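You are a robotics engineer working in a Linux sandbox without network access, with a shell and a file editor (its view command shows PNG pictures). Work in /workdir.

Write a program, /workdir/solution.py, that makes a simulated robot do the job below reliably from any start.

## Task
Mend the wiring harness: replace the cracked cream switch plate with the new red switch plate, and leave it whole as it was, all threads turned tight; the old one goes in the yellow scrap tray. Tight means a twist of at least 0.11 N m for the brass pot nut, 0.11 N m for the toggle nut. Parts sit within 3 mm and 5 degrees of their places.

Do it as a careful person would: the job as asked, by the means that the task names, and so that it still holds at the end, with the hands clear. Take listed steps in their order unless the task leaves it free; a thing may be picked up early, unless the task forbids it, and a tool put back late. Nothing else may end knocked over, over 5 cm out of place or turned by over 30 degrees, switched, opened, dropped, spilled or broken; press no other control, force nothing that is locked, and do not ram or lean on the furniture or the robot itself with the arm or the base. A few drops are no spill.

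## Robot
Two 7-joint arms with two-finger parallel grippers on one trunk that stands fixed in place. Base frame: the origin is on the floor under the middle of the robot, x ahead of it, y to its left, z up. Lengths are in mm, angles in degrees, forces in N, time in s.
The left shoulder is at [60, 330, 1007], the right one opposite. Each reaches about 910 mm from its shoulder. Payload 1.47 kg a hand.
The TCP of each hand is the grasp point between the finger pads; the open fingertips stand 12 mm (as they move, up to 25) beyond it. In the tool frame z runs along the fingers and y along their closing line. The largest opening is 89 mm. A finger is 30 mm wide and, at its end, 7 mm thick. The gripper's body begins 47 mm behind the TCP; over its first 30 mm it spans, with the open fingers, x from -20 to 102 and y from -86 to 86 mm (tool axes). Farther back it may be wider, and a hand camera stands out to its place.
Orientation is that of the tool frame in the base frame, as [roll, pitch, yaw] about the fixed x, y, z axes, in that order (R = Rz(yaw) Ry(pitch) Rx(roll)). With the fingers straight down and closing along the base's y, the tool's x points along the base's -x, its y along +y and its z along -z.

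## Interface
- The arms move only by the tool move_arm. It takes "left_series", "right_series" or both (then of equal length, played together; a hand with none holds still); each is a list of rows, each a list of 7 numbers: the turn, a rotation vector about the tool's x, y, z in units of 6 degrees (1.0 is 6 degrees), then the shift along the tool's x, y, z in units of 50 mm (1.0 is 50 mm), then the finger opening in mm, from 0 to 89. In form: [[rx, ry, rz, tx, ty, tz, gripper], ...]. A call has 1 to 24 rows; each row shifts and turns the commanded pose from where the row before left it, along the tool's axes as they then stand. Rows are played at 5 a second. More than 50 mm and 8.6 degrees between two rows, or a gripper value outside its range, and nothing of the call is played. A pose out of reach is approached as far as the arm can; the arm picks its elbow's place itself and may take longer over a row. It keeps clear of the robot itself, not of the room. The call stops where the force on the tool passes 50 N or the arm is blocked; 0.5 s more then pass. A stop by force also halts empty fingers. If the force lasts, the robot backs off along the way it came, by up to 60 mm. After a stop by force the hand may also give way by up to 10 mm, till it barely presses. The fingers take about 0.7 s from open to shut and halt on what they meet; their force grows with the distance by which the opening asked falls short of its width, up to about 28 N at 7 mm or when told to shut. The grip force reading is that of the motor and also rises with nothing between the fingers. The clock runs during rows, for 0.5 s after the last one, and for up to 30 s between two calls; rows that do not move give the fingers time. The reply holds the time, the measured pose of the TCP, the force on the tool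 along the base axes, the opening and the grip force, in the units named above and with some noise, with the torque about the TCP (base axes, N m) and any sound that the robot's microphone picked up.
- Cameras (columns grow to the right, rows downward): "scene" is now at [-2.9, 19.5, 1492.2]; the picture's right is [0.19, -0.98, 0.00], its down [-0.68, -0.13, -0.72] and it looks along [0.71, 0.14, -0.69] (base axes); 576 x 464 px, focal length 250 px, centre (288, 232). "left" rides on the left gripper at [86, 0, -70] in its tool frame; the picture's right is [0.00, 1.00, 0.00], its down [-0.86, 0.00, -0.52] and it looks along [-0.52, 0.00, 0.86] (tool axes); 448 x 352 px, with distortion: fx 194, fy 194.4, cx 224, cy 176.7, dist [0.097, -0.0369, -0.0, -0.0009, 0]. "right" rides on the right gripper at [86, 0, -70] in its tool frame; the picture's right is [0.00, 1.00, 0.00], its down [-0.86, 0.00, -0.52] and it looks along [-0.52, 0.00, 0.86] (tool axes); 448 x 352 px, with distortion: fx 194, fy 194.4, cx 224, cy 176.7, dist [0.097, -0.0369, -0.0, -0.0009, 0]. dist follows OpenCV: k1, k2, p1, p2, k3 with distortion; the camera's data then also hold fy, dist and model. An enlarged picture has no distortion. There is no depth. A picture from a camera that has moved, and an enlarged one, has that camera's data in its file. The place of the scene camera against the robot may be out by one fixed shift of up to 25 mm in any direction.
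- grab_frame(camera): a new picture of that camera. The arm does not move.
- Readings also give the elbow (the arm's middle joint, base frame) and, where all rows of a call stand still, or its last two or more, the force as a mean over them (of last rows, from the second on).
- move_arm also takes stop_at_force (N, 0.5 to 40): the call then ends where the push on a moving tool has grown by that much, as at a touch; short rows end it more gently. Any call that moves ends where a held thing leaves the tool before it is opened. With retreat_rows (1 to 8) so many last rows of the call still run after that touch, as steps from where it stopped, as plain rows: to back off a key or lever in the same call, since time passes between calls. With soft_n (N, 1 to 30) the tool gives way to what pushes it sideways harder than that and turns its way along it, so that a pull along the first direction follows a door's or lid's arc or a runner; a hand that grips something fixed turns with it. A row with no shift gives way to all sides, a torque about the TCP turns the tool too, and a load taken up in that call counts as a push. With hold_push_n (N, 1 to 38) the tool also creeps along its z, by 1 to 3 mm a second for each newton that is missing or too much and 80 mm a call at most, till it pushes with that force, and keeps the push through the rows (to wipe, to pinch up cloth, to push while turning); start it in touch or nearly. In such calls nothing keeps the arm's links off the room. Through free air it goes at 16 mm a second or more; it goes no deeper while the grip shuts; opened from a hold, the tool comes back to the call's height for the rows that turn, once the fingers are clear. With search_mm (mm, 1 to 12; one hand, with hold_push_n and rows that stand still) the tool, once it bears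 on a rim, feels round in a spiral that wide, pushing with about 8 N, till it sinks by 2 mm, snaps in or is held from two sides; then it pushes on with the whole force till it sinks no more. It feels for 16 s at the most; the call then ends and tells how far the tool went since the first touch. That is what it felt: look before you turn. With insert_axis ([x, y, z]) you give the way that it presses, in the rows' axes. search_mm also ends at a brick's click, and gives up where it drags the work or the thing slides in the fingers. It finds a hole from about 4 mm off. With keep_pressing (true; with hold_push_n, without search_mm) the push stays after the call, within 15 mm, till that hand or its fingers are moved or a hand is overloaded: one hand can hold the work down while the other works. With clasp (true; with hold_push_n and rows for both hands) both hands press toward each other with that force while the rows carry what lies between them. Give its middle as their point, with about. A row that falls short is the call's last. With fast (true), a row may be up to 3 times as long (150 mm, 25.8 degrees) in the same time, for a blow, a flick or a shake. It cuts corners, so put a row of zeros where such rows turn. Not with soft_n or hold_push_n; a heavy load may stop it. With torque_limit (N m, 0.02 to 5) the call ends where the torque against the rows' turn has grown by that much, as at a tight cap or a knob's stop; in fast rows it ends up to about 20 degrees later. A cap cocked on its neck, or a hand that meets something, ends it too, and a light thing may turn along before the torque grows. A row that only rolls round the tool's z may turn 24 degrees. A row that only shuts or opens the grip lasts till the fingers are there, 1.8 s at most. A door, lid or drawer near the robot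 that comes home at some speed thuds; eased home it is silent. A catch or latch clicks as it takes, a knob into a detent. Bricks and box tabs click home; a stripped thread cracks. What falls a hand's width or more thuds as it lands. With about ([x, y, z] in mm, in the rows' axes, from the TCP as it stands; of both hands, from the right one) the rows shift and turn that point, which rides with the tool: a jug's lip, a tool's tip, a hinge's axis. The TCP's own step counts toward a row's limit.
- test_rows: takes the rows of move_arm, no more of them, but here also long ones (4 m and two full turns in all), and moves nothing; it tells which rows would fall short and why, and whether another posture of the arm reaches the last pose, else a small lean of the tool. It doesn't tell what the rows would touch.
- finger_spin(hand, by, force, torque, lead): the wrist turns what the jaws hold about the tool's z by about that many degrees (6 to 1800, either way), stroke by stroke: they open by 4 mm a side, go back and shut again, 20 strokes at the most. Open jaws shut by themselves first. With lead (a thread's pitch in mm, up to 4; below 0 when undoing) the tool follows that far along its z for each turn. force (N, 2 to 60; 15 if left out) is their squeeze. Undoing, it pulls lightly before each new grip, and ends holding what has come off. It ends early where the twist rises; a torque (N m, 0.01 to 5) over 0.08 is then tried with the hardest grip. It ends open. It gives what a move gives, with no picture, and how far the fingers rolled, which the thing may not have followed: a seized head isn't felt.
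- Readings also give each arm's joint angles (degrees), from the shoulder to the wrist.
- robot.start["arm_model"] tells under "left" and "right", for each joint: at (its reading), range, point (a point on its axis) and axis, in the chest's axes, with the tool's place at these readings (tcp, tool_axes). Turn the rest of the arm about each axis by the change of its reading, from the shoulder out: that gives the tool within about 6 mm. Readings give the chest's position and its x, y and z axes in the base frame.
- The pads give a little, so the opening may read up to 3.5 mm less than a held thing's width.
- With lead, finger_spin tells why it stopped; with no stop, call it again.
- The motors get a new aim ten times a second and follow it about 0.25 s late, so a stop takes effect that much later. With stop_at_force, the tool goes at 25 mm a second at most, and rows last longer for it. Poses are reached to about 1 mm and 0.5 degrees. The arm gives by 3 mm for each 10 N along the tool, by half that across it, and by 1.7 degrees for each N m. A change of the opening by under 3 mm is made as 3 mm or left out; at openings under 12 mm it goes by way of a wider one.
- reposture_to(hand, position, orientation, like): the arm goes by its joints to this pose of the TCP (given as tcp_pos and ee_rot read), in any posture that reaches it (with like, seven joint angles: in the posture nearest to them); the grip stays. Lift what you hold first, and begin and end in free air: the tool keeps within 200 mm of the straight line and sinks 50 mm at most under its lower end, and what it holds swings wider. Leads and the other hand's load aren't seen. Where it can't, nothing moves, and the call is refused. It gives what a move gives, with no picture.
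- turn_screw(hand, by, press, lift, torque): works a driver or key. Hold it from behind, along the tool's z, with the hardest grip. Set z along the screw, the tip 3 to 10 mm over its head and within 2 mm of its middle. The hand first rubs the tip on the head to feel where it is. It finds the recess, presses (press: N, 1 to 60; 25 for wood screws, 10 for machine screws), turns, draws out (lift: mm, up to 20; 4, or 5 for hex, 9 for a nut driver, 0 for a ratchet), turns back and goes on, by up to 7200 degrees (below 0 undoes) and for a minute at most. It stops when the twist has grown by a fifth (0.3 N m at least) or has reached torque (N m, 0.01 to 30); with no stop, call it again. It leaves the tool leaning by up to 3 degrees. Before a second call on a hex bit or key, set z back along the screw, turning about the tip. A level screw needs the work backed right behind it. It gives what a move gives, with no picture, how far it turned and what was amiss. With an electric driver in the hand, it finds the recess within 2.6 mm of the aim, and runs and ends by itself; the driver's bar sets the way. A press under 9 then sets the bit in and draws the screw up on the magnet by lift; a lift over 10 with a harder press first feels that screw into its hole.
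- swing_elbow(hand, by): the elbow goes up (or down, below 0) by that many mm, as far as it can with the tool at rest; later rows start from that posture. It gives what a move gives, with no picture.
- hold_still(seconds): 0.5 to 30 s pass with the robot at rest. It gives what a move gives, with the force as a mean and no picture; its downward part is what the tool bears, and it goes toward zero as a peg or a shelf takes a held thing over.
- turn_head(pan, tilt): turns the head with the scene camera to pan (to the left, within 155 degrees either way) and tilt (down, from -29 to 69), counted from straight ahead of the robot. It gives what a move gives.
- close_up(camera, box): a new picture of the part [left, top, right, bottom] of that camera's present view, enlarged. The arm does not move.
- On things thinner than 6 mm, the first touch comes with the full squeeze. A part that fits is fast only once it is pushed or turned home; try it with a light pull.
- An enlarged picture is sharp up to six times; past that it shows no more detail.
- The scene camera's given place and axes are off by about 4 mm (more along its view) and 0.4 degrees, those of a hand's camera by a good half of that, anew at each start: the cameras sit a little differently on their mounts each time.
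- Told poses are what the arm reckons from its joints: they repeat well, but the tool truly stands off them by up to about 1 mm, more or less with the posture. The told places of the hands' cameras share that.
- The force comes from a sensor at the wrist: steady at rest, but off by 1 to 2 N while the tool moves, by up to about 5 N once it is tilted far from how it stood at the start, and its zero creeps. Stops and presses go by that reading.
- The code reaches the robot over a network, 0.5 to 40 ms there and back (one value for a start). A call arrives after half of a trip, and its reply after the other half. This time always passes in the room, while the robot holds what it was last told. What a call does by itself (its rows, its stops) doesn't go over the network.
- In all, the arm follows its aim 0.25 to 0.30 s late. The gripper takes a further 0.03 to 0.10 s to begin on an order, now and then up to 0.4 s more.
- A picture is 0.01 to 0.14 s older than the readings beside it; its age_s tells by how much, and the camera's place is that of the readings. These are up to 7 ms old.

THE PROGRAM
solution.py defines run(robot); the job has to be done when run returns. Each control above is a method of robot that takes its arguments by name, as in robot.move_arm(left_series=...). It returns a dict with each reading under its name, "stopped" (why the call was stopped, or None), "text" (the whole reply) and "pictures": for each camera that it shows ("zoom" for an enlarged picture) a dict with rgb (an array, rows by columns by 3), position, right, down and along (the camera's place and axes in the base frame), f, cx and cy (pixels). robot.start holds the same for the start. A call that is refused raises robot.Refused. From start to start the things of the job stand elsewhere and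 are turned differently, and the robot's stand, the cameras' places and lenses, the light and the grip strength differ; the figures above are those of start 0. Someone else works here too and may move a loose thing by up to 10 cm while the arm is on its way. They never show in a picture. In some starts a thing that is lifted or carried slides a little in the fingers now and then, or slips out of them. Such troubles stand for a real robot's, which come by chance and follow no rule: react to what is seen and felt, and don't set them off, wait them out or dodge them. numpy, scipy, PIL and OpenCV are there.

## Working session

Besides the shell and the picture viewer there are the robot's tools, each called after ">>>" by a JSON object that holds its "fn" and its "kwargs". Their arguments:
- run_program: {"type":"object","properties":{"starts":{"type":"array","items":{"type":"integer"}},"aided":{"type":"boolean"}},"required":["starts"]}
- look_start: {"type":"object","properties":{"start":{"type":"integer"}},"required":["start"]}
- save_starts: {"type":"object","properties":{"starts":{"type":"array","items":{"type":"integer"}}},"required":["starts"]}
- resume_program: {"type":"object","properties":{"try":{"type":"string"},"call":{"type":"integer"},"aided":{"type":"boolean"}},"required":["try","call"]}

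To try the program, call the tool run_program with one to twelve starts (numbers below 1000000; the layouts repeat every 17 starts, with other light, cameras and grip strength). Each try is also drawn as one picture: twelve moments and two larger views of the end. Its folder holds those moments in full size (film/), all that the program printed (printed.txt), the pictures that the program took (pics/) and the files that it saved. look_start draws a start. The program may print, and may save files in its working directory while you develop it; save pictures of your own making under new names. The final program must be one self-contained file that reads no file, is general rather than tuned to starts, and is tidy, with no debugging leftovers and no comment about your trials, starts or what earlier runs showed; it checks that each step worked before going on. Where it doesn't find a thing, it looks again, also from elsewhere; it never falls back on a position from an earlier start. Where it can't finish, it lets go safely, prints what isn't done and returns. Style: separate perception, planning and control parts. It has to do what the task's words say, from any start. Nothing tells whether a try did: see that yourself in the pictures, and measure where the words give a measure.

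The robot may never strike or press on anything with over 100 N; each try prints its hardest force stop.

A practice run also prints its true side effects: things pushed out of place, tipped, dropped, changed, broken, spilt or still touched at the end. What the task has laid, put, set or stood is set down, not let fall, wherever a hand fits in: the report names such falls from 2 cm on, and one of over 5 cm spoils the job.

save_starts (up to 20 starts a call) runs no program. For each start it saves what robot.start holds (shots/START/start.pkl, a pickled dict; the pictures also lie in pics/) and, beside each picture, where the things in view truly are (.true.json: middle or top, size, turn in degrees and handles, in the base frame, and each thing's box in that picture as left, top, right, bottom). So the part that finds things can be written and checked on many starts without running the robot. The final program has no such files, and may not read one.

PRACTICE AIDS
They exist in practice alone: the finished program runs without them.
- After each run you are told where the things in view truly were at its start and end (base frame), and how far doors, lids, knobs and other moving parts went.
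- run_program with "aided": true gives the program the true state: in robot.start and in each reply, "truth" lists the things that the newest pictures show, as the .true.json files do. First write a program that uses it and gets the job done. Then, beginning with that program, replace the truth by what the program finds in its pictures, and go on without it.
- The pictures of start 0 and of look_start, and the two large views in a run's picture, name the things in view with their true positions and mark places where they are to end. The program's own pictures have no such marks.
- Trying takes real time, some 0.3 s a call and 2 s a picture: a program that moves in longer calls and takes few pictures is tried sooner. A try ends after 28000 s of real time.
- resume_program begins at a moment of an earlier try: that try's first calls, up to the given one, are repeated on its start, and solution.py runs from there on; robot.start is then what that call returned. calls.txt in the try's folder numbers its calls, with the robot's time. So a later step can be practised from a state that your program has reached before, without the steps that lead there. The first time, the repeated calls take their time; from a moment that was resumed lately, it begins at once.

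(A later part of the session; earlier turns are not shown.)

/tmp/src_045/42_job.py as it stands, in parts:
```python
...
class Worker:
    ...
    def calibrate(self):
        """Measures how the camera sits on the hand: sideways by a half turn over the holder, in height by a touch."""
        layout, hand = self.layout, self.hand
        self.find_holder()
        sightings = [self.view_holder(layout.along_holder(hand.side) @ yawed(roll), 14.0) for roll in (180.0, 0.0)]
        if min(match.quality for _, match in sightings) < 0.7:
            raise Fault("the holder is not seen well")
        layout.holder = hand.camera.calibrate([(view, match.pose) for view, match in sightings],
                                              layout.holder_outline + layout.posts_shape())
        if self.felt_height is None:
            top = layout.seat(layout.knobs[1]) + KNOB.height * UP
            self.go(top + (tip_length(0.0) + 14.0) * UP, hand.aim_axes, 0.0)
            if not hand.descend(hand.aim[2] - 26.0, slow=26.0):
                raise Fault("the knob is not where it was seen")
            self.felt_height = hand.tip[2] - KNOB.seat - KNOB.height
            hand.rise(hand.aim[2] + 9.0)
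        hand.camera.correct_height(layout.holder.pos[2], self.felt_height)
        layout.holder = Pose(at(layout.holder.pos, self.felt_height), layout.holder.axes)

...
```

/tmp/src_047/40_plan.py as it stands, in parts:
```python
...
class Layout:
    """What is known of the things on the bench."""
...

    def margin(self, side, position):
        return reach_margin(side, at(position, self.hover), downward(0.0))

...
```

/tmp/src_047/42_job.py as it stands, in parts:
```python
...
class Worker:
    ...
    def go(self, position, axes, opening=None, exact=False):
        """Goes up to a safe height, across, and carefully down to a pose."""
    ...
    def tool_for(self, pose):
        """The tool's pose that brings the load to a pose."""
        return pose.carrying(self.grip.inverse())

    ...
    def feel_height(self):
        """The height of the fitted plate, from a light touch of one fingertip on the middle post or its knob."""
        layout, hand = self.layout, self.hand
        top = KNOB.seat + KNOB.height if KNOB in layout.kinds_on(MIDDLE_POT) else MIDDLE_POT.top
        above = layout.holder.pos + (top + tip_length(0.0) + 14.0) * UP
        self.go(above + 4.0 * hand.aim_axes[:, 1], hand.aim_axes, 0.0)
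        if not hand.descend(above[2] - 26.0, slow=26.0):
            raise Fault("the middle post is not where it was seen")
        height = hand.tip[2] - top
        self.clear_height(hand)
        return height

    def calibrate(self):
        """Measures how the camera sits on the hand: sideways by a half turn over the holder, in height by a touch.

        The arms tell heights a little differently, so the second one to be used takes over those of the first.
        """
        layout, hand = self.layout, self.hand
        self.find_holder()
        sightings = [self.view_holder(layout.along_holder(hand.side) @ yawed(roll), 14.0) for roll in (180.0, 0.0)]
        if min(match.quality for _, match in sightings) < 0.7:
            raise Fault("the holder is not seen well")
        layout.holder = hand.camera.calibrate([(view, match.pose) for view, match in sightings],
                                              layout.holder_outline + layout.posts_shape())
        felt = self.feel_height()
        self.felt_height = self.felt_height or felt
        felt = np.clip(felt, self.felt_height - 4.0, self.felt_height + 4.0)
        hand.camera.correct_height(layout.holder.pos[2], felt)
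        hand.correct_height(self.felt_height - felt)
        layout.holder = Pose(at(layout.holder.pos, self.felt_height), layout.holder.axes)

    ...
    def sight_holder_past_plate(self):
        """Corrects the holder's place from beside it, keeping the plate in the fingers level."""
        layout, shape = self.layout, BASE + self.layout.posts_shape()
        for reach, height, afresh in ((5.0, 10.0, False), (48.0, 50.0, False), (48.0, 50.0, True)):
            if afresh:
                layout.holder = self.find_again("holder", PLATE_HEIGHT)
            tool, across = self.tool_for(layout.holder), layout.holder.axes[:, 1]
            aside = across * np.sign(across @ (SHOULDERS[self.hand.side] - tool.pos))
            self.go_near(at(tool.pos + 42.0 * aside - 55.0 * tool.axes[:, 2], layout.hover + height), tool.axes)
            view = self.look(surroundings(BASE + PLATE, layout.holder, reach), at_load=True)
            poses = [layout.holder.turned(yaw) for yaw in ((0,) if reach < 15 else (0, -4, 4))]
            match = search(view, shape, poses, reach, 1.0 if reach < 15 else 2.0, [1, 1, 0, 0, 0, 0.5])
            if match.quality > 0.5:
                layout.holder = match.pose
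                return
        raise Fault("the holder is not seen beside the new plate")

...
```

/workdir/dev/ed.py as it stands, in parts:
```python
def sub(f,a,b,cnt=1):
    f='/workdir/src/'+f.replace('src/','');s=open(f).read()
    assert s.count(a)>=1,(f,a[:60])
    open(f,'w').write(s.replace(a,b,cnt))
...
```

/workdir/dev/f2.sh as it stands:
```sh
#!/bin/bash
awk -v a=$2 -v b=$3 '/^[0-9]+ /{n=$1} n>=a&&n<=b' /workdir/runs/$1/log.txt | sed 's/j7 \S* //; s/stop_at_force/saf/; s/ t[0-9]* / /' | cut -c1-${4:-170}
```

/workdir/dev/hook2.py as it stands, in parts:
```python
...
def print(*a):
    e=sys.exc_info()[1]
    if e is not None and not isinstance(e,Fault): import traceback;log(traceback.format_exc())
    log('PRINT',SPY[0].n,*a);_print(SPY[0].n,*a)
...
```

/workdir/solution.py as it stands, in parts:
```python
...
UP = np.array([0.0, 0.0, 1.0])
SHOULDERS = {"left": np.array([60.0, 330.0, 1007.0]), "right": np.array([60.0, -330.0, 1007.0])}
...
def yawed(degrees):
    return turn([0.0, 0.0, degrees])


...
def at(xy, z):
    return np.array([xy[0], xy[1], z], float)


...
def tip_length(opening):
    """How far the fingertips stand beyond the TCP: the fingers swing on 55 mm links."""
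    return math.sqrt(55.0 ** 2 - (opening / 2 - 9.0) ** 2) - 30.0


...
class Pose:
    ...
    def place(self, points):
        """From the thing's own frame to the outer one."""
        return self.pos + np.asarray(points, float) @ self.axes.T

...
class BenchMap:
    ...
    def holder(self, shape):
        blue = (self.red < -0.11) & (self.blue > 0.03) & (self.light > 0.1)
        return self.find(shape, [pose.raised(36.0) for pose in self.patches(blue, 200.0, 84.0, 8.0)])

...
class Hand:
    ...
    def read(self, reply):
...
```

View /workdir/runs/047_start47/film.png

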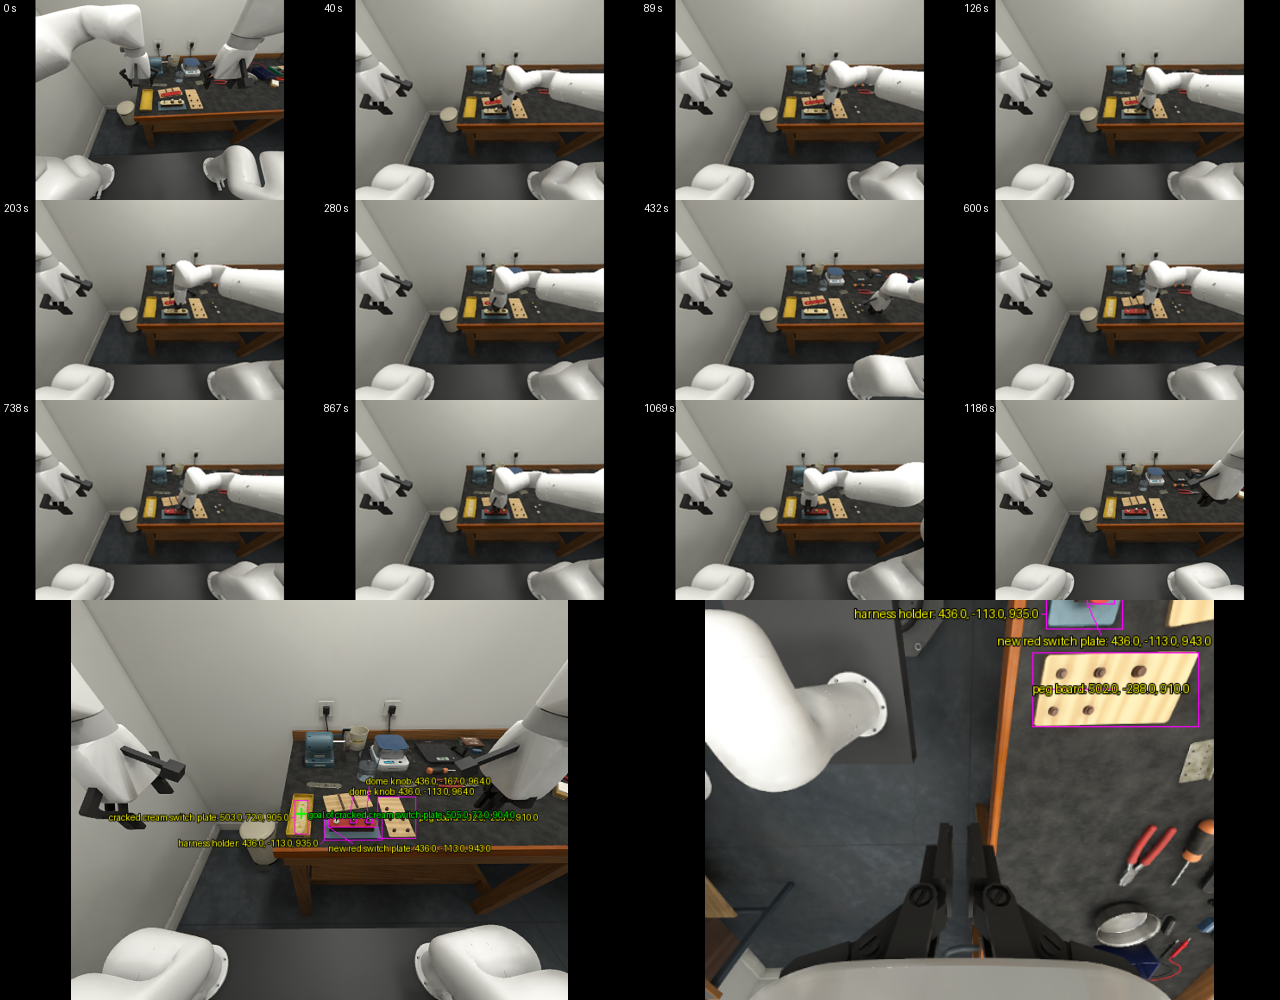

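```bash
cd /workdir; ls runs/047_start88 runs/047_start88/pics | head -20; wc -l runs/047_start88/calls.txt; sed -n 575,660p runs/047_start88/calls.txt | cut -c1-130 | awk 'NR%1==0' | head -90
```

```text
runs/047_start88:
calls.txt
film
film.png
pics
printed.txt
solution.py

runs/047_start88/pics:
000_left.json
000_left.png
000_right.json
000_right.png
000_scene.json
000_scene.png
001_left.json
001_left.png
002_right.json
002_right.png
007_zoom.json
764 runs/047_start88/calls.txt
575 934.5 s move_arm
576 935.5 s move_arm
577 936.2 s move_arm
578 937.0 s move_arm
579 937.8 s move_arm
580 938.6 s move_arm
581 939.3 s move_arm
582 940.3 s move_arm
583 941.3 s move_arm
584 942.5 s move_arm
585 943.5 s move_arm
586 946.5 s move_arm
587 949.0 s move_arm
588 949.0 s close_up
589 950.2 s move_arm
590 951.0 s reposture_to
591 953.8 s move_arm
592 955.5 s move_arm
593 956.2 s move_arm
594 957.2 s move_arm
595 959.0 s move_arm
596 960.4 s move_arm
597 961.5 s move_arm
598 962.5 s move_arm
599 965.5 s move_arm
600 965.5 s close_up
601 967.3 s move_arm
602 968.1 s reposture_to
603 970.7 s move_arm
604 971.7 s move_arm
605 973.1 s move_arm
606 974.0 s move_arm
607 976.4 s move_arm
608 977.6 s move_arm
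609 978.4 s reposture_to
610 979.4 s move_arm
611 981.1 s move_arm
612 982.1 s move_arm
613 983.1 s move_arm
614 985.6 s move_arm
615 987.0 s move_arm
616 987.8 s move_arm
617 989.2 s move_arm
618 991.8 s move_arm
619 992.7 s move_arm
620 995.3 s move_arm
621 996.7 s move_arm
622 997.5 s move_arm
623 999.1 s move_arm
624 1001.6 s move_arm
625 1002.6 s move_arm
626 1005.2 s move_arm
627 1006.6 s move_arm
628 1007.4 s move_arm
629 1008.3 s move_arm
630 1011.0 s move_arm
631 1012.0 s move_arm
632 1012.8 s reposture_to
633 1013.7 s move_arm
634 1014.9 s move_arm
635 1015.9 s move_arm
636 1018.3 s move_arm
637 1018.3 s close_up
638 1020.8 s move_arm
639 1021.8 s move_arm
640 1022.5 s reposture_to
641 1025.5 s move_arm
642 1027.5 s move_arm
643 1028.5 s move_arm
644 1029.5 s move_arm
645 1032.1 s move_arm
646 1033.7 s move_arm
647 1034.5 s move_arm
648 1035.5 s move_arm
649 1038.0 s move_arm
650 1039.0 s move_arm
651 1041.6 s move_arm
652 1042.6 s move_arm
653 1045.2 s move_arm
654 1046.1 s move_arm
655 1048.7 s move_arm
656 1049.7 s move_arm
657 1052.3 s move_arm
658 1053.3 s move_arm
659 1054.0 s reposture_to
660 1055.0 s move_arm
```

>>> {"fn": "run_program", "kwargs": {"starts": [53,55,56,57,58,74,122,128,61,62,63,64]}}

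```text
start 53: the program ran to its end; ended at 1167 s after 774 calls; force stops 0; side effects: none; picture: runs/048_start53/film.png
truly, at the start (base frame, mm): new red switch plate middle [648.0, -107.0, 916.0], turned -97.0 degrees; black dress washer middle [540.0, -110.0, 946.0], turned -90.0 degrees; black dress washer middle [540.0, -164.0, 946.0], turned -90.0 degrees; dome knob middle [540.0, -110.0, 964.0], turned -90.0 degrees; brass pot nut middle [540.0, -164.0, 951.0], turned -90.0 degrees; dome knob middle [540.0, -164.0, 964.0], turned -90.0 degrees; toggle nut middle [540.0, -54.0, 947.0], turned -90.0 degrees; cracked cream switch plate middle [540.0, -110.0, 943.0], turned -90.0 degrees; scrap top [600.0, 82.0, 904.0], turned -87.0 degrees; yellow scrap tray middle [600.0, 82.0, 912.0], turned -87.0 degrees; harness holder middle [540.0, -110.0, 935.0], turned -90.0 degrees; peg board middle [602.0, -288.0, 910.0], turned -90.0 degrees
truly, at the end (base frame, mm): new red switch plate middle [537.0, -111.0, 943.0], turned -90.0 degrees; black dress washer middle [537.0, -112.0, 946.0], turned -91.0 degrees; black dress washer middle [537.0, -165.0, 946.0], turned -61.0 degrees; brass pot nut middle [537.0, -112.0, 951.0], turned -90.0 degrees; dome knob middle [537.0, -112.0, 964.0], turned -90.0 degrees; dome knob middle [537.0, -166.0, 964.0], turned -90.0 degrees; toggle nut middle [537.0, -56.0, 947.0], turned -87.0 degrees; cracked cream switch plate middle [600.0, 82.0, 905.0], turned 4.0 degrees; scrap top [600.0, 82.0, 904.0], turned -87.0 degrees; peg board middle [602.0, -288.0, 910.0], turned -90.0 degrees; harness holder middle [537.0, -112.0, 935.0], turned -90.0 degrees
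truly, parts that move: buffing wheel turns from 0 (shut) to 360 (open) degrees: 0 at the start, 0 to 0 on the way, 0 at the end; cleaner lid turns from 0 (shut) to 105 (open) degrees: -0 at the start, -0 to -0 on the way, -0 at the end
take off a washer: it slipped out of the fingers
brass pot nut: tight with 0.22 N m
brass pot nut: tight with 0.19 N m
toggle nut: tight with 0.23 N m
Done.

start 55: the program ran to its end; ended at 1154 s after 729 calls; force stops 0; side effects: none; picture: runs/048_start55/film.png
truly, at the start (base frame, mm): new red switch plate middle [590.0, -75.0, 916.0], turned -78.0 degrees; black dress washer middle [490.0, -60.0, 946.0], turned -90.0 degrees; black dress washer middle [490.0, -114.0, 946.0], turned -90.0 degrees; dome knob middle [490.0, -60.0, 964.0], turned -90.0 degrees; dome knob middle [490.0, -114.0, 964.0], turned -90.0 degrees; toggle nut middle [490.0, -4.0, 947.0], turned -90.0 degrees; cracked cream switch plate middle [490.0, -60.0, 943.0], turned -90.0 degrees; scrap top [536.0, 127.0, 904.0], turned -77.0 degrees; harness holder middle [490.0, -60.0, 935.0], turned -90.0 degrees; peg board middle [552.0, -238.0, 910.0], turned -90.0 degrees; yellow scrap tray middle [536.0, 127.0, 912.0], turned -77.0 degrees; plate rest middle [616.0, -69.0, 907.0], turned -78.0 degrees
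truly, at the end (base frame, mm): new red switch plate middle [487.0, -60.0, 943.0], turned -90.0 degrees; black dress washer middle [487.0, -61.0, 946.0], turned -91.0 degrees; black dress washer middle [488.0, -115.0, 946.0], turned -84.0 degrees; brass pot nut middle [487.0, -61.0, 951.0], turned -90.0 degrees; dome knob middle [487.0, -61.0, 964.0], turned -90.0 degrees; dome knob middle [487.0, -115.0, 964.0], turned -90.0 degrees; toggle nut middle [487.0, -5.0, 947.0], turned -86.0 degrees; cracked cream switch plate middle [534.0, 127.0, 905.0], turned 13.0 degrees; scrap top [536.0, 127.0, 904.0], turned -77.0 degrees; peg board middle [552.0, -238.0, 910.0], turned -90.0 degrees; yellow scrap tray middle [536.0, 127.0, 912.0], turned -77.0 degrees
truly, parts that move: buffer power key slides from 0 (shut) to 2 (open) mm: -0 at the start, -0 to -0 on the way, -0 at the end; cleaner lid turns from 0 (shut) to 105 (open) degrees: -0 at the start, -0 to -0 on the way, -0 at the end; buffing wheel turns from 0 (shut) to 360 (open) degrees: 0 at the start, 0 to 0 on the way, 0 at the end
brass pot nut: tight with 0.20 N m
brass pot nut: tight with 0.22 N m
toggle nut: tight with 0.20 N m
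Done.

start 56: the program ran to its end; ended at 1205 s after 794 calls; force stops 0; side effects: none; picture: runs/048_start56/film.png
truly, at the start (base frame, mm): new red switch plate middle [656.0, -102.0, 916.0], turned -100.0 degrees; black dress washer middle [540.0, -110.0, 946.0], turned -90.0 degrees; black dress washer middle [540.0, -164.0, 946.0], turned -90.0 degrees; brass pot nut middle [540.0, -110.0, 951.0], turned -90.0 degrees; dome knob middle [540.0, -110.0, 964.0], turned -90.0 degrees; brass pot nut middle [540.0, -164.0, 951.0], turned -90.0 degrees; dome knob middle [540.0, -164.0, 964.0], turned -90.0 degrees; toggle nut middle [540.0, -54.0, 947.0], turned -90.0 degrees; cracked cream switch plate middle [540.0, -110.0, 943.0], turned -90.0 degrees; scrap top [598.0, 76.0, 904.0], turned -104.0 degrees; yellow scrap tray middle [598.0, 76.0, 912.0], turned -104.0 degrees; harness holder middle [540.0, -110.0, 935.0], turned -90.0 degrees; peg board middle [602.0, -288.0, 910.0], turned -90.0 degrees
truly, at the end (base frame, mm): new red switch plate middle [541.0, -110.0, 943.0], turned -90.0 degrees; black dress washer middle [541.0, -110.0, 946.0], turned -91.0 degrees; black dress washer middle [541.0, -164.0, 946.0], turned -117.0 degrees; brass pot nut middle [541.0, -110.0, 951.0], turned -86.0 degrees; dome knob middle [541.0, -110.0, 964.0], turned -90.0 degrees; brass pot nut middle [541.0, -164.0, 951.0], turned -88.0 degrees; dome knob middle [541.0, -164.0, 964.0], turned -90.0 degrees; toggle nut middle [541.0, -54.0, 947.0], turned -85.0 degrees; cracked cream switch plate middle [600.0, 78.0, 905.0], turned -14.0 degrees; scrap top [598.0, 76.0, 904.0], turned -104.0 degrees; peg board middle [602.0, -288.0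, 910.0], turned -90.0 degrees
truly, parts that move: cleaner lid turns from 0 (shut) to 105 (open) degrees: -0 at the start, -0 to -0 on the way, -0 at the end
take off a washer: it slipped out of the fingers
brass pot nut: tight with 0.18 N m
brass pot nut: tight with 0.17 N m
toggle nut: tight with 0.21 N m
Done.

start 57: the program ran to its end; ended at 709 s after 448 calls; force stops 0; side effects: none; picture: runs/048_start57/film.png
truly, at the start (base frame, mm): new red switch plate middle [744.0, -71.0, 916.0], turned -83.0 degrees; black dress washer middle [640.0, -60.0, 946.0], turned -90.0 degrees; black dress washer middle [640.0, -114.0, 946.0], turned -90.0 degrees; dome knob middle [640.0, -60.0, 964.0], turned -90.0 degrees; dome knob middle [640.0, -114.0, 964.0], turned -90.0 degrees; toggle nut middle [640.0, -4.0, 947.0], turned -90.0 degrees; cracked cream switch plate middle [640.0, -60.0, 943.0], turned -90.0 degrees; scrap top [702.0, 116.0, 904.0], turned -90.0 degrees; harness holder middle [640.0, -60.0, 935.0], turned -90.0 degrees; yellow scrap tray middle [702.0, 116.0, 912.0], turned -90.0 degrees; peg board middle [702.0, -238.0, 910.0], turned -90.0 degrees
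truly, at the end (base frame, mm): new red switch plate middle [744.0, -71.0, 916.0], turned -83.0 degrees; black dress washer middle [643.0, -525.0, 902.0], turned -90.0 degrees; black dress washer middle [694.0, -506.0, 902.0], turned -90.0 degrees; brass pot nut middle [694.0, -422.0, 902.0], turned -67.0 degrees; dome knob middle [700.0, -372.0, 909.0], turned -90.0 degrees; brass pot nut middle [646.0, -421.0, 902.0], turned -67.0 degrees; dome knob middle [649.0, -372.0, 909.0], turned -90.0 degrees; toggle nut middle [655.0, -470.0, 903.0], turned -68.0 degrees; cracked cream switch plate middle [639.0, -60.0, 943.0], turned -90.0 degrees; scrap top [702.0, 116.0, 904.0], turned -90.0 degrees
truly, parts that move: buffing wheel turns from 0 (shut) to 360 (open) degrees: 0 at the start, 0 to 0 on the way, 0 at the end
lay the old plate in the tray: the left arm does not reach [ 635.  -60. 1004.]
lay the old plate in the tray: the left arm does not reach [ 635.  -60. 1004.]
lay the old plate in the tray: the left arm does not reach [ 635.  -60. 1004.]
lay the old plate in the tray: the left arm does not reach [ 635.  -60. 1004.]
lay the old plate in the tray: the left arm does not reach [ 635.  -60. 1004.]
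lay the old plate in the tray: the left arm does not reach [ 635.  -60. 1004.]
lay the old plate in the tray: the left arm does not reach [ 635.  -60. 1004.]
lay the old plate in the tray: the left arm does not reach [ 635.  -60. 1004.]
lay the old plate in the tray: the left arm does not reach [ 635.  -60. 1004.]
lay the old plate in the tray: the left arm does not reach [ 635.  -60. 1004.]
Not done: lay the old plate in the tray; fit the new plate; put back a washer; put back a washer; put back a brass pot nut; put back a brass pot nut; put back a toggle nut; put back a knob; put back a knob

start 58: the program ran to its end; ended at 1190 s after 797 calls; force stops 0; side effects: none; picture: runs/048_start58/film.png
truly, at the start (base frame, mm): new red switch plate middle [584.0, -108.0, 916.0], turned -92.0 degrees; black dress washer middle [490.0, -110.0, 946.0], turned -90.0 degrees; black dress washer middle [490.0, -164.0, 946.0], turned -90.0 degrees; dome knob middle [490.0, -110.0, 964.0], turned -90.0 degrees; brass pot nut middle [490.0, -164.0, 951.0], turned -90.0 degrees; dome knob middle [490.0, -164.0, 964.0], turned -90.0 degrees; toggle nut middle [490.0, -54.0, 947.0], turned -90.0 degrees; cracked cream switch plate middle [490.0, -110.0, 943.0], turned -90.0 degrees; scrap top [542.0, 75.0, 904.0], turned -91.0 degrees; yellow scrap tray middle [542.0, 75.0, 912.0], turned -91.0 degrees; harness holder middle [490.0, -110.0, 935.0], turned -90.0 degrees; peg board middle [552.0, -288.0, 910.0], turned -90.0 degrees; plate rest middle [610.0, -109.0, 907.0], turned -92.0 degrees
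truly, at the end (base frame, mm): new red switch plate middle [491.0, -111.0, 943.0], turned -90.0 degrees; black dress washer middle [491.0, -111.0, 946.0], turned -91.0 degrees; black dress washer middle [491.0, -165.0, 946.0], turned -91.0 degrees; brass pot nut middle [490.0, -111.0, 951.0], turned -101.0 degrees; dome knob middle [490.0, -111.0, 964.0], turned -90.0 degrees; dome knob middle [490.0, -165.0, 964.0], turned -90.0 degrees; toggle nut middle [490.0, -55.0, 947.0], turned -85.0 degrees; cracked cream switch plate middle [543.0, 76.0, 905.0], turned 0.0 degrees; scrap top [542.0, 75.0, 904.0], turned -91.0 degrees; peg board middle [552.0, -288.0, 910.0], turned -90.0 degrees; harness holder middle [490.0, -111.0, 935.0], turned -90.0 degrees
truly, parts that move: buffer power key slides from 0 (shut) to 2 (open) mm: -0 at the start, -0 to -0 on the way, -0 at the end; cleaner start key slides from 0 (shut) to 2 (open) mm: -0 at the start, -0 to -0 on the way, -0 at the end; buffing wheel turns from 0 (shut) to 360 (open) degrees: 0 at the start, 0 to 0 on the way, 0 at the end; cleaner lid turns from 0 (shut) to 105 (open) degrees: -0 at the start, -0 to -0 on the way, -0 at the end
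take off a washer: the washer does not lie where it was put
take off a washer: the washer does not lie where it was put
brass pot nut: tight with 0.17 N m
brass pot nut: tight with 0.19 N m
toggle nut: tight with 0.20 N m
Done.

start 74: the program ran to its end; ended at 708 s after 448 calls; force stops 0; side effects: none; picture: runs/048_start74/film.png
truly, at the start (base frame, mm): new red switch plate middle [744.0, -71.0, 916.0], turned -83.0 degrees; black dress washer middle [640.0, -60.0, 946.0], turned -90.0 degrees; black dress washer middle [640.0, -114.0, 946.0], turned -90.0 degrees; dome knob middle [640.0, -60.0, 964.0], turned -90.0 degrees; dome knob middle [640.0, -114.0, 964.0], turned -90.0 degrees; toggle nut middle [640.0, -4.0, 947.0], turned -90.0 degrees; cracked cream switch plate middle [640.0, -60.0, 943.0], turned -90.0 degrees; scrap top [702.0, 116.0, 904.0], turned -90.0 degrees; harness holder middle [640.0, -60.0, 935.0], turned -90.0 degrees; yellow scrap tray middle [702.0, 116.0, 912.0], turned -90.0 degrees
truly, at the end (base frame, mm): new red switch plate middle [744.0, -71.0, 916.0], turned -83.0 degrees; black dress washer middle [609.0, -342.0, 902.0], turned -90.0 degrees; black dress washer middle [699.0, -485.0, 902.0], turned -94.0 degrees; brass pot nut middle [693.0, -431.0, 902.0], turned -67.0 degrees; dome knob middle [695.0, -381.0, 909.0], turned -90.0 degrees; brass pot nut middle [645.0, -430.0, 902.0], turned -23.0 degrees; dome knob middle [644.0, -382.0, 909.0], turned -90.0 degrees; toggle nut middle [645.0, -482.0, 903.0], turned -68.0 degrees; cracked cream switch plate middle [639.0, -61.0, 943.0], turned -90.0 degrees; scrap top [702.0, 116.0, 904.0], turned -90.0 degrees
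truly, parts that move: buffing wheel turns from 0 (shut) to 360 (open) degrees: 0 at the start, 0 to 0 on the way, 0 at the end
lay the old plate in the tray: the left arm does not reach [ 635.  -60. 1001.]
lay the old plate in the tray: the left arm does not reach [ 635.  -60. 1001.]
lay the old plate in the tray: the left arm does not reach [ 635.  -60. 1001.]
lay the old plate in the tray: the left arm does not reach [ 635.  -60. 1001.]
lay the old plate in the tray: the left arm does not reach [ 635.  -60. 1001.]
lay the old plate in the tray: the left arm does not reach [ 635.  -60. 1001.]
lay the old plate in the tray: the left arm does not reach [ 635.  -60. 1001.]
lay the old plate in the tray: the left arm does not reach [ 635.  -60. 1001.]
lay the old plate in the tray: the left arm does not reach [ 635.  -60. 1001.]
lay the old plate in the tray: the left arm does not reach [ 635.  -60. 1001.]
Not done: lay the old plate in the tray; fit the new plate; put back a washer; put back a washer; put back a brass pot nut; put back a brass pot nut; put back a toggle nut; put back a knob; put back a knob

start 122: the program ran to its end; ended at 1202 s after 761 calls; force stops 0; side effects: none; picture: runs/048_start122/film.png
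truly, at the start (base frame, mm): new red switch plate middle [708.0, 18.0, 916.0], turned -94.0 degrees; black dress washer middle [590.0, -10.0, 946.0], turned -90.0 degrees; black dress washer middle [590.0, -64.0, 946.0], turned -90.0 degrees; dome knob middle [590.0, -10.0, 964.0], turned -90.0 degrees; dome knob middle [590.0, -64.0, 964.0], turned -90.0 degrees; toggle nut middle [590.0, 46.0, 947.0], turned -90.0 degrees; cracked cream switch plate middle [590.0, -10.0, 943.0], turned -90.0 degrees; scrap top [664.0, 187.0, 904.0], turned -84.0 degrees; harness holder middle [590.0, -10.0, 935.0], turned -90.0 degrees; peg board middle [652.0, -188.0, 910.0], turned -90.0 degrees; yellow scrap tray middle [664.0, 187.0, 912.0], turned -84.0 degrees
truly, at the end (base frame, mm): new red switch plate middle [590.0, -11.0, 943.0], turned -90.0 degrees; black dress washer middle [590.0, -11.0, 946.0], turned -90.0 degrees; brass pot nut middle [590.0, -11.0, 951.0], turned -85.0 degrees; dome knob middle [590.0, -11.0, 964.0], turned -91.0 degrees; dome knob middle [590.0, -65.0, 964.0], turned -105.0 degrees; toggle nut middle [590.0, 45.0, 947.0], turned -87.0 degrees; cracked cream switch plate middle [662.0, 188.0, 905.0], turned 6.0 degrees; scrap top [664.0, 187.0, 904.0], turned -84.0 degrees
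truly, parts that move: buffing wheel turns from 0 (shut) to 360 (open) degrees: 0 at the start, 0 to 0 on the way, 0 at the end; cleaner lid turns from 0 (shut) to 105 (open) degrees: -0 at the start, -0 to -0 on the way, -0 at the end
brass pot nut: tight with 0.19 N m
brass pot nut: tight with 0.19 N m
toggle nut: tight with 0.21 N m
Done.

start 128: the program ran to its end; ended at 1240 s after 768 calls; force stops 0; side effects: none; picture: runs/048_start128/film.png
truly, at the start (base frame, mm): new red switch plate middle [726.0, -8.0, 916.0], turned -94.0 degrees; black dress washer middle [640.0, -10.0, 946.0], turned -90.0 degrees; black dress washer middle [640.0, -64.0, 946.0], turned -90.0 degrees; dome knob middle [640.0, -10.0, 964.0], turned -90.0 degrees; dome knob middle [640.0, -64.0, 964.0], turned -90.0 degrees; toggle nut middle [640.0, 46.0, 947.0], turned -90.0 degrees; cracked cream switch plate middle [640.0, -10.0, 943.0], turned -90.0 degrees; scrap top [683.0, 174.0, 904.0], turned -84.0 degrees; harness holder middle [640.0, -10.0, 935.0], turned -90.0 degrees; yellow scrap tray middle [683.0, 174.0, 912.0], turned -84.0 degrees
truly, at the end (base frame, mm): new red switch plate middle [639.0, -10.0, 943.0], turned -90.0 degrees; black dress washer middle [640.0, -10.0, 946.0], turned -89.0 degrees; brass pot nut middle [639.0, -10.0, 951.0], turned -89.0 degrees; dome knob middle [639.0, -10.0, 964.0], turned -90.0 degrees; dome knob middle [639.0, -64.0, 964.0], turned -90.0 degrees; toggle nut middle [639.0, 46.0, 947.0], turned -179.0 degrees; cracked cream switch plate middle [680.0, 174.0, 905.0], turned 6.0 degrees; scrap top [683.0, 175.0, 904.0], turned -84.0 degrees
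truly, parts that move: buffing wheel turns from 0 (shut) to 360 (open) degrees: 0 at the start, 0 to 0 on the way, 0 at the end
brass pot nut: tight with 0.21 N m
brass pot nut: tight with 0.19 N m
toggle nut: tight with 0.21 N m
Done.

start 61: the program ran to its end; ended at 1165 s after 759 calls; force stops 0; side effects: none; picture: runs/048_start61/film.png
truly, at the start (base frame, mm): new red switch plate middle [676.0, -65.0, 916.0], turned -91.0 degrees; black dress washer middle [540.0, -60.0, 946.0], turned -90.0 degrees; black dress washer middle [540.0, -114.0, 946.0], turned -90.0 degrees; dome knob middle [540.0, -60.0, 964.0], turned -90.0 degrees; brass pot nut middle [540.0, -114.0, 951.0], turned -90.0 degrees; dome knob middle [540.0, -114.0, 964.0], turned -90.0 degrees; toggle nut middle [540.0, -4.0, 947.0], turned -90.0 degrees; cracked cream switch plate middle [540.0, -60.0, 943.0], turned -90.0 degrees; scrap top [630.0, 130.0, 904.0], turned -100.0 degrees; harness holder middle [540.0, -60.0, 935.0], turned -90.0 degrees; yellow scrap tray middle [630.0, 130.0, 912.0], turned -100.0 degrees; peg board middle [602.0, -238.0, 910.0], turned -90.0 degrees; plate rest middle [702.0, -65.0, 907.0], turned -91.0 degrees
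truly, at the end (base frame, mm): new red switch plate middle [540.0, -58.0, 943.0], turned -91.0 degrees; black dress washer middle [540.0, -59.0, 946.0], turned -91.0 degrees; black dress washer middle [539.0, -112.0, 946.0], turned -91.0 degrees; brass pot nut middle [540.0, -59.0, 951.0], turned -85.0 degrees; dome knob middle [540.0, -59.0, 964.0], turned -90.0 degrees; brass pot nut middle [539.0, -113.0, 951.0], turned -86.0 degrees; dome knob middle [539.0, -113.0, 964.0], turned -90.0 degrees; toggle nut middle [540.0, -3.0, 947.0], turned -86.0 degrees; cracked cream switch plate middle [630.0, 127.0, 905.0], turned -10.0 degrees; scrap top [630.0, 130.0, 904.0], turned -100.0 degrees; peg board middle [602.0, -238.0, 910.0], turned -90.0 degrees
truly, parts that move: cleaner lid turns from 0 (shut) to 105 (open) degrees: -0 at the start, -0 to -0 on the way, -0 at the end; buffing wheel turns from 0 (shut) to 360 (open) degrees: 0 at the start, 0 to 0 on the way, 0 at the end
brass pot nut: tight with 0.19 N m
brass pot nut: tight with 0.16 N m
toggle nut: tight with 0.20 N m
Done.

start 62: the program ran to its end; ended at 1177 s after 795 calls; force stops 0; side effects: none; picture: runs/048_start62/film.png
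truly, at the start (base frame, mm): new red switch plate middle [703.0, -54.0, 916.0], turned -78.0 degrees; black dress washer middle [590.0, -60.0, 946.0], turned -90.0 degrees; black dress washer middle [590.0, -114.0, 946.0], turned -90.0 degrees; brass pot nut middle [590.0, -60.0, 951.0], turned -90.0 degrees; dome knob middle [590.0, -60.0, 964.0], turned -90.0 degrees; brass pot nut middle [590.0, -114.0, 951.0], turned -90.0 degrees; dome knob middle [590.0, -114.0, 964.0], turned -90.0 degrees; toggle nut middle [590.0, -4.0, 947.0], turned -90.0 degrees; cracked cream switch plate middle [590.0, -60.0, 943.0], turned -90.0 degrees; scrap top [682.0, 133.0, 904.0], turned -86.0 degrees; harness holder middle [590.0, -60.0, 935.0], turned -90.0 degrees; yellow scrap tray middle [682.0, 133.0, 912.0], turned -86.0 degrees; peg board middle [652.0, -238.0, 910.0], turned -90.0 degrees
truly, at the end (base frame, mm): new red switch plate middle [587.0, -61.0, 943.0], turned -91.0 degrees; black dress washer middle [586.0, -61.0, 946.0], turned -93.0 degrees; black dress washer middle [586.0, -115.0, 946.0], turned -91.0 degrees; brass pot nut middle [587.0, -61.0, 951.0], turned -89.0 degrees; dome knob middle [587.0, -61.0, 964.0], turned -90.0 degrees; brass pot nut middle [586.0, -115.0, 951.0], turned -135.0 degrees; dome knob middle [586.0, -115.0, 964.0], turned -90.0 degrees; toggle nut middle [587.0, -5.0, 947.0], turned -88.0 degrees; cracked cream switch plate middle [683.0, 133.0, 905.0], turned 4.0 degrees; scrap top [682.0, 133.0, 904.0], turned -86.0 degrees
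truly, parts that move: cleaner lid turns from 0 (shut) to 105 (open) degrees: -0 at the start, -0 to -0 on the way, -0 at the end; buffing wheel turns from 0 (shut) to 360 (open) degrees: 0 at the start, 0 to 0 on the way, 0 at the end
brass pot nut: tight with 0.22 N m
brass pot nut: tight with 0.19 N m
toggle nut: tight with 0.24 N m
Done.

start 63: the program ran to its end; ended at 1139 s after 751 calls; force stops 0; side effects: none; picture: runs/048_start63/film.png
truly, at the start (base frame, mm): new red switch plate middle [652.0, -17.0, 916.0], turned -77.0 degrees; black dress washer middle [540.0, -10.0, 946.0], turned -90.0 degrees; black dress washer middle [540.0, -64.0, 946.0], turned -90.0 degrees; brass pot nut middle [540.0, -10.0, 951.0], turned -90.0 degrees; dome knob middle [540.0, -10.0, 964.0], turned -90.0 degrees; brass pot nut middle [540.0, -64.0, 951.0], turned -90.0 degrees; dome knob middle [540.0, -64.0, 964.0], turned -90.0 degrees; toggle nut middle [540.0, 46.0, 947.0], turned -90.0 degrees; cracked cream switch plate middle [540.0, -10.0, 943.0], turned -90.0 degrees; scrap top [624.0, 157.0, 904.0], turned -91.0 degrees; harness holder middle [540.0, -10.0, 935.0], turned -90.0 degrees; yellow scrap tray middle [624.0, 157.0, 912.0], turned -91.0 degrees; peg board middle [602.0, -188.0, 910.0], turned -90.0 degrees; plate rest middle [677.0, -12.0, 907.0], turned -77.0 degrees
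truly, at the end (base frame, mm): new red switch plate middle [537.0, -12.0, 943.0], turned -91.0 degrees; black dress washer middle [537.0, -13.0, 946.0], turned -110.0 degrees; black dress washer middle [536.0, -67.0, 946.0], turned -93.0 degrees; brass pot nut middle [536.0, -13.0, 951.0], turned -87.0 degrees; dome knob middle [536.0, -13.0, 964.0], turned -90.0 degrees; dome knob middle [536.0, -67.0, 964.0], turned -90.0 degrees; toggle nut middle [537.0, 43.0, 947.0], turned -84.0 degrees; cracked cream switch plate middle [626.0, 161.0, 905.0], turned -3.0 degrees; scrap top [624.0, 159.0, 904.0], turned -91.0 degrees
truly, parts that move: buffing wheel turns from 0 (shut) to 360 (open) degrees: 0 at the start, 0 to 0 on the way, 0 at the end; cleaner lid turns from 0 (shut) to 105 (open) degrees: -0 at the start, -0 to -0 on the way, -0 at the end
brass pot nut: tight with 0.22 N m
brass pot nut: tight with 0.19 N m
toggle nut: tight with 0.22 N m
Done.

start 64: the program ran to its end; ended at 1153 s after 735 calls; force stops 0; side effects: none; picture: runs/048_start64/film.png
truly, at the start (base frame, mm): new red switch plate middle [554.0, -119.0, 916.0], turned -80.0 degrees; black dress washer middle [440.0, -110.0, 946.0], turned -90.0 degrees; black dress washer middle [440.0, -164.0, 946.0], turned -90.0 degrees; brass pot nut middle [440.0, -110.0, 951.0], turned -90.0 degrees; dome knob middle [440.0, -110.0, 964.0], turned -90.0 degrees; brass pot nut middle [440.0, -164.0, 951.0], turned -90.0 degrees; dome knob middle [440.0, -164.0, 964.0], turned -90.0 degrees; toggle nut middle [440.0, -54.0, 947.0], turned -90.0 degrees; cracked cream switch plate middle [440.0, -110.0, 943.0], turned -90.0 degrees; scrap top [505.0, 73.0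, 904.0], turned -93.0 degrees; yellow scrap tray middle [505.0, 73.0, 912.0], turned -93.0 degrees; harness holder middle [440.0, -110.0, 935.0], turned -90.0 degrees; peg board middle [502.0, -288.0, 910.0], turned -90.0 degrees; plate rest middle [579.0, -114.0, 907.0], turned -80.0 degrees; dull control plate middle [690.0, -20.0, 901.0], turned -95.0 degrees
truly, at the end (base frame, mm): new red switch plate middle [441.0, -111.0, 943.0], turned -90.0 degrees; black dress washer middle [441.0, -111.0, 946.0], turned -89.0 degrees; black dress washer middle [441.0, -165.0, 946.0], turned -96.0 degrees; brass pot nut middle [441.0, -111.0, 951.0], turned -82.0 degrees; dome knob middle [441.0, -111.0, 964.0], turned -106.0 degrees; brass pot nut middle [441.0, -165.0, 951.0], turned -88.0 degrees; dome knob middle [441.0, -165.0, 964.0], turned -90.0 degrees; toggle nut middle [440.0, -55.0, 947.0], turned -87.0 degrees; cracked cream switch plate middle [507.0, 74.0, 905.0], turned -3.0 degrees; scrap top [505.0, 73.0, 904.0], turned -93.0 degrees; peg board middle [502.0, -288.0, 910.0], turned -90.0 degrees; harness holder middle [441.0, -111.0, 935.0], turned -90.0 degrees
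truly, parts that move: cleaner start key slides from 0 (shut) to 2 (open) mm: -0 at the start, -0 to -0 on the way, -0 at the end; buffer power key slides from 0 (shut) to 2 (open) mm: -0 at the start, -0 to -0 on the way, -0 at the end
brass pot nut: tight with 0.22 N m
brass pot nut: tight with 0.21 N m
toggle nut: tight with 0.22 N m
Done.
```

```bash
cd /workdir; cat > /tmp/e.py <<'EOF'
exec(open('/workdir/dev/ed.py').read())
sub('42_job.py','''        above = layout.holder.pos + (top + tip_length(0.0) + 14.0) * UP
        self.go(above + 4.0 * hand.aim_axes[:, 1], hand.aim_axes, 0.0)
''','''        above = layout.holder.pos + (top + tip_length(0.0) + 14.0) * UP
        self.go(above + 4.0 * layout.across_holder(hand.side), hand.aim_axes, 0.0)
''')
sub('42_job.py','''        felt = self.feel_height()
        self.felt_height = self.felt_height or felt
        felt = np.clip(felt, self.felt_height - 4.0, self.felt_height + 4.0)
''','''        if self.felt_height is None:
            felt = self.felt_height = self.feel_height()
        elif layout.margin(hand.side, layout.holder.pos) > 3.0:
            felt = np.clip(self.feel_height(), self.felt_height - 4.0, self.felt_height + 4.0)
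        else:
            felt = self.felt_height
''')
sub('42_job.py','''        The arms tell heights a little differently, so the second one to be used takes over those of the first.
''','''        The arms tell heights a little differently. Where the second one reaches the post, it is matched to the first.
''')
sub('42_job.py','''            tool, across = self.tool_for(layout.holder), layout.holder.axes[:, 1]
            aside = across * np.sign(across @ (SHOULDERS[self.hand.side] - tool.pos))
''','''            tool, aside = self.tool_for(layout.holder), layout.across_holder(self.hand.side)
''')
sub('40_plan.py','''    def margin(self, side, position):''','''    def across_holder(self, side):
        """The direction across the holder that leads toward an arm's shoulder."""
        across = self.holder.axes[:, 1]
        return across * np.sign(across @ (SHOULDERS[side] - self.holder.pos))

    def margin(self, side, position):''')
EOF
python3 /tmp/e.py; dev/build.sh final; python3 dev/lint.py | head; cat > /tmp/m.py <<'EOF'
import sys; sys.path.insert(0,'/workdir')
from solution import *
H={0:(590,-10),1:(440,-10),2:(540,-110),4:(490,-60),6:(640,-60),7:(490,-110),9:(640,-10),10:(540,-60),11:(590,-60),12:(540,-10),13:(440,-110),14:(590,-160),15:(490,40)}
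for k,h in H.items():
    L=Layout();L.holder=Pose(at(h,944),yawed(90))
    print(k,h,[ (s,[round(L.margin(s,L.holder.place([x,0,0])),1) for x in (-54,0,56)]) for s in ('right','left')])
EOF
python3 /tmp/m.py; dev/f2.sh 045_start38 245 270 150; dev/build.sh
```

```text
unused []
move 854 undefined ['ROW_SHIFT', 'ROW_TURN'] unused []
travel 876 undefined ['ROW_SHIFT'] unused []
rise 900 undefined ['ROW_SHIFT'] unused []
roll_by 943 undefined ['ROW_ROLL'] unused []
unknowns 672 undefined ['level', 'shift'] unused []
poses 675 undefined ['views', 'unknowns'] unused []
0 (590, -10) [('right', [76.0, 52.4, 24.3]), ('left', [14.5, 42.7, 68.5])]
1 (440, -10) [('right', [189.2, 161.1, 128.1]), ('left', [116.8, 149.7, 180.2])]
2 (540, -110) [('right', [151.5, 133.9, 111.2]), ('left', [-11.7, 23.1, 56.4])]
4 (490, -60) [('right', [174.4, 151.6, 123.7]), ('left', [53.3, 87.3, 119.4])]
6 (640, -60) [('right', [52.5, 33.5, 10.0]), ('left', [-50.5, -21.1, 6.3])]
7 (490, -110) [('right', [191.6, 172.9, 148.8]), ('left', [19.6, 55.9, 90.9])]
9 (640, -10) [('right', [35.0, 12.7, -13.9]), ('left', [-23.2, 3.6, 28.0])]
10 (540, -60) [('right', [135.4, 113.9, 87.5]), ('left', [20.6, 52.9, 83.4])]
11 (590, -60) [('right', [94.6, 74.4, 49.5]), ('left', [-14.1, 16.7, 45.7])]
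12 (540, -10) [('right', [115.6, 90.5, 60.9]), ('left', [50.6, 80.3, 107.6])]
13 (440, -110) [('right', [229.8, 209.9, 184.3]), ('left', [48.6, 86.5, 123.1])]
14 (590, -160) [('right', [121.1, 108.6, 91.2]), ('left', [-77.8, -42.4, -8.2])]
15 (490, 40) [('right', [129.0, 99.1, 64.9]), ('left', [113.9, 142.1, 167.3])]
245 pic right
  SEE sight_part search [ 572.96 -417.72  900.03] yaw 0.0 [0. 0. 0.] q0.95
STEP 245 take off a washer
246 r3  [572.6, -417.6, 989.7] [179.9, 0.2, 90.4] F [0.1, 0.2, 0.1] Tz 0.0 op 29.6 0.1
247 r2  [573.4, -417.9, 1006.8] [-180.0, 0.2, 90.4] F [0.1, 0.0, 0.3] Tz 0.01 op 29.6 0.0
248 r9  [488.6, -123.6, 1006.3] [-180.0, 0.1, 90.4] F [0.2, 0.2, 0.2] Tz 0.01 op 32.5 0.1
249 pic right
  SEE sight_post search [486.34 -60.72 944.04] yaw 90.2 [0. 0. 0.] q0.79
250 r2  [486.5, -114.5, 1005.6] [-180.0, 0.1, 90.3] F [0.0, -0.1, 0.2] Tz 0.01 op 32.5 0.0
251 r reposture_to  [486.4, -114.6, 1005.6] [-180.0, 0.1, 90.3] F [-0.1, -0.1, 0.2] Tz 0.01 op 32.5 0.0
252 r12 {'saf': 3.0} [486.4, -114.3, 971.5] [-179.9, 0.1, 90.3] F [0.1, -0.1, 0.1] Tz 0.02 op 32.5 0.0
253 r7 {'saf': 2.0} [486.5, -114.4, 969.1] [-180.0, 0.1, 90.3] F [-0.5, 0.2, 0.7] Tz 0.01 op 32.5 0.7
     >> stopped in row 5 (right hand): touch
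254 r1  [486.3, -114.3, 969.9] [-180.0, 0.1, 90.3] F [0.0, 0.1, 0.3] Tz 0.01 op 32.5 0.0
255 r1  [486.4, -114.4, 969.9] [-180.0, 0.1, 90.3] F [0.3, -0.1, 0.2] Tz 0.01 op 26.0 27.8
256 r6 {'saf': 8.0} [486.4, -114.4, 981.9] [-180.0, 0.0, 90.3] F [-0.1, 0.1, 0.0] Tz 0.01 op 26.0 27.9
257 r4 {'saf': 8.0} [486.3, -114.7, 1000.2] [-180.0, 0.1, 90.3] F [-0.4, 0.4, 0.1] Tz 0.01 op 26.0 27.7
258 r1  [486.5, -114.5, 1006.6] [-180.0, 0.0, 90.3] F [0.1, 0.3, -0.2] Tz 0.01 op 26.0 27.8
259 r2  [486.6, -114.3, 1006.9] [-180.0, 0.1, 90.3] F [0.3, 0.1, -0.1] Tz 0.01 op 26.0 27.9
260 r10  [498.1, -462.2, 1006.5] [-180.0, 0.0, 90.3] F [0.0, 0.3, 0.2] Tz 0.01 op 26.0 28.1
261 r12 {'saf': 5.0} [497.5, -461.6, 969.6] [-179.9, 0.0, 90.3] F [0.1, 0.1, -0.2] Tz 0.03 op 0.0 22.1
     >> stopped in row 8 (right hand): the held thing left the tool
PRINT 261 take off a washer: it slipped out of the fingers
262 r1  [497.4, -461.6, 969.6] [-180.0, 0.0, 90.3] F [0.0, 0.1, 0.3] Tz 0.02 op 0.0 23.0
263 r1  [497.4, -461.6, 969.6] [-180.0, 0.0, 90.3] F [0.2, 0.2, 0.4] Tz 0.01 op 8.0 0.1
264 r3  [497.6, -461.6, 1000.0] [179.9, 0.1, 90.3] F [0.4, 0.1, 0.3] Tz 0.01 op 8.0 0.2
265 r2  [497.5, -461.7, 1007.2] [-180.0, 0.0, 90.3] F [0.3, 0.0, 0.0] Tz 0.01 op 8.0 0.0
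266 r3  [497.4, -517.3, 1032.4] [179.9, 0.1, 89.9] F [-0.1, 0.5, 0.4] Tz 0.01 op 88.7 0.0
267 pic right
  ALIKE 267 11s [ 497 -463  903]/29/0.62 [ 570 -417  903]/29/0.60 [ 523 -412  904]/59/0.46 [ 421 -414  938]/89/0.33 [ 407 -482  905]/89/0.25 [ 407 -51
268 r24  [497.2, -468.6, 1010.6] [-179.9, -0.2, -97.0] F [0.2, -0.1, 0.4] Tz 0.02 op 88.7 0.0
269 r5  [496.6, -461.0, 1006.9] [-179.9, -0.3, -127.8] F [0.0, 0.0, 0.2] Tz 0.02 op 88.7 0.0
270 pic right
```

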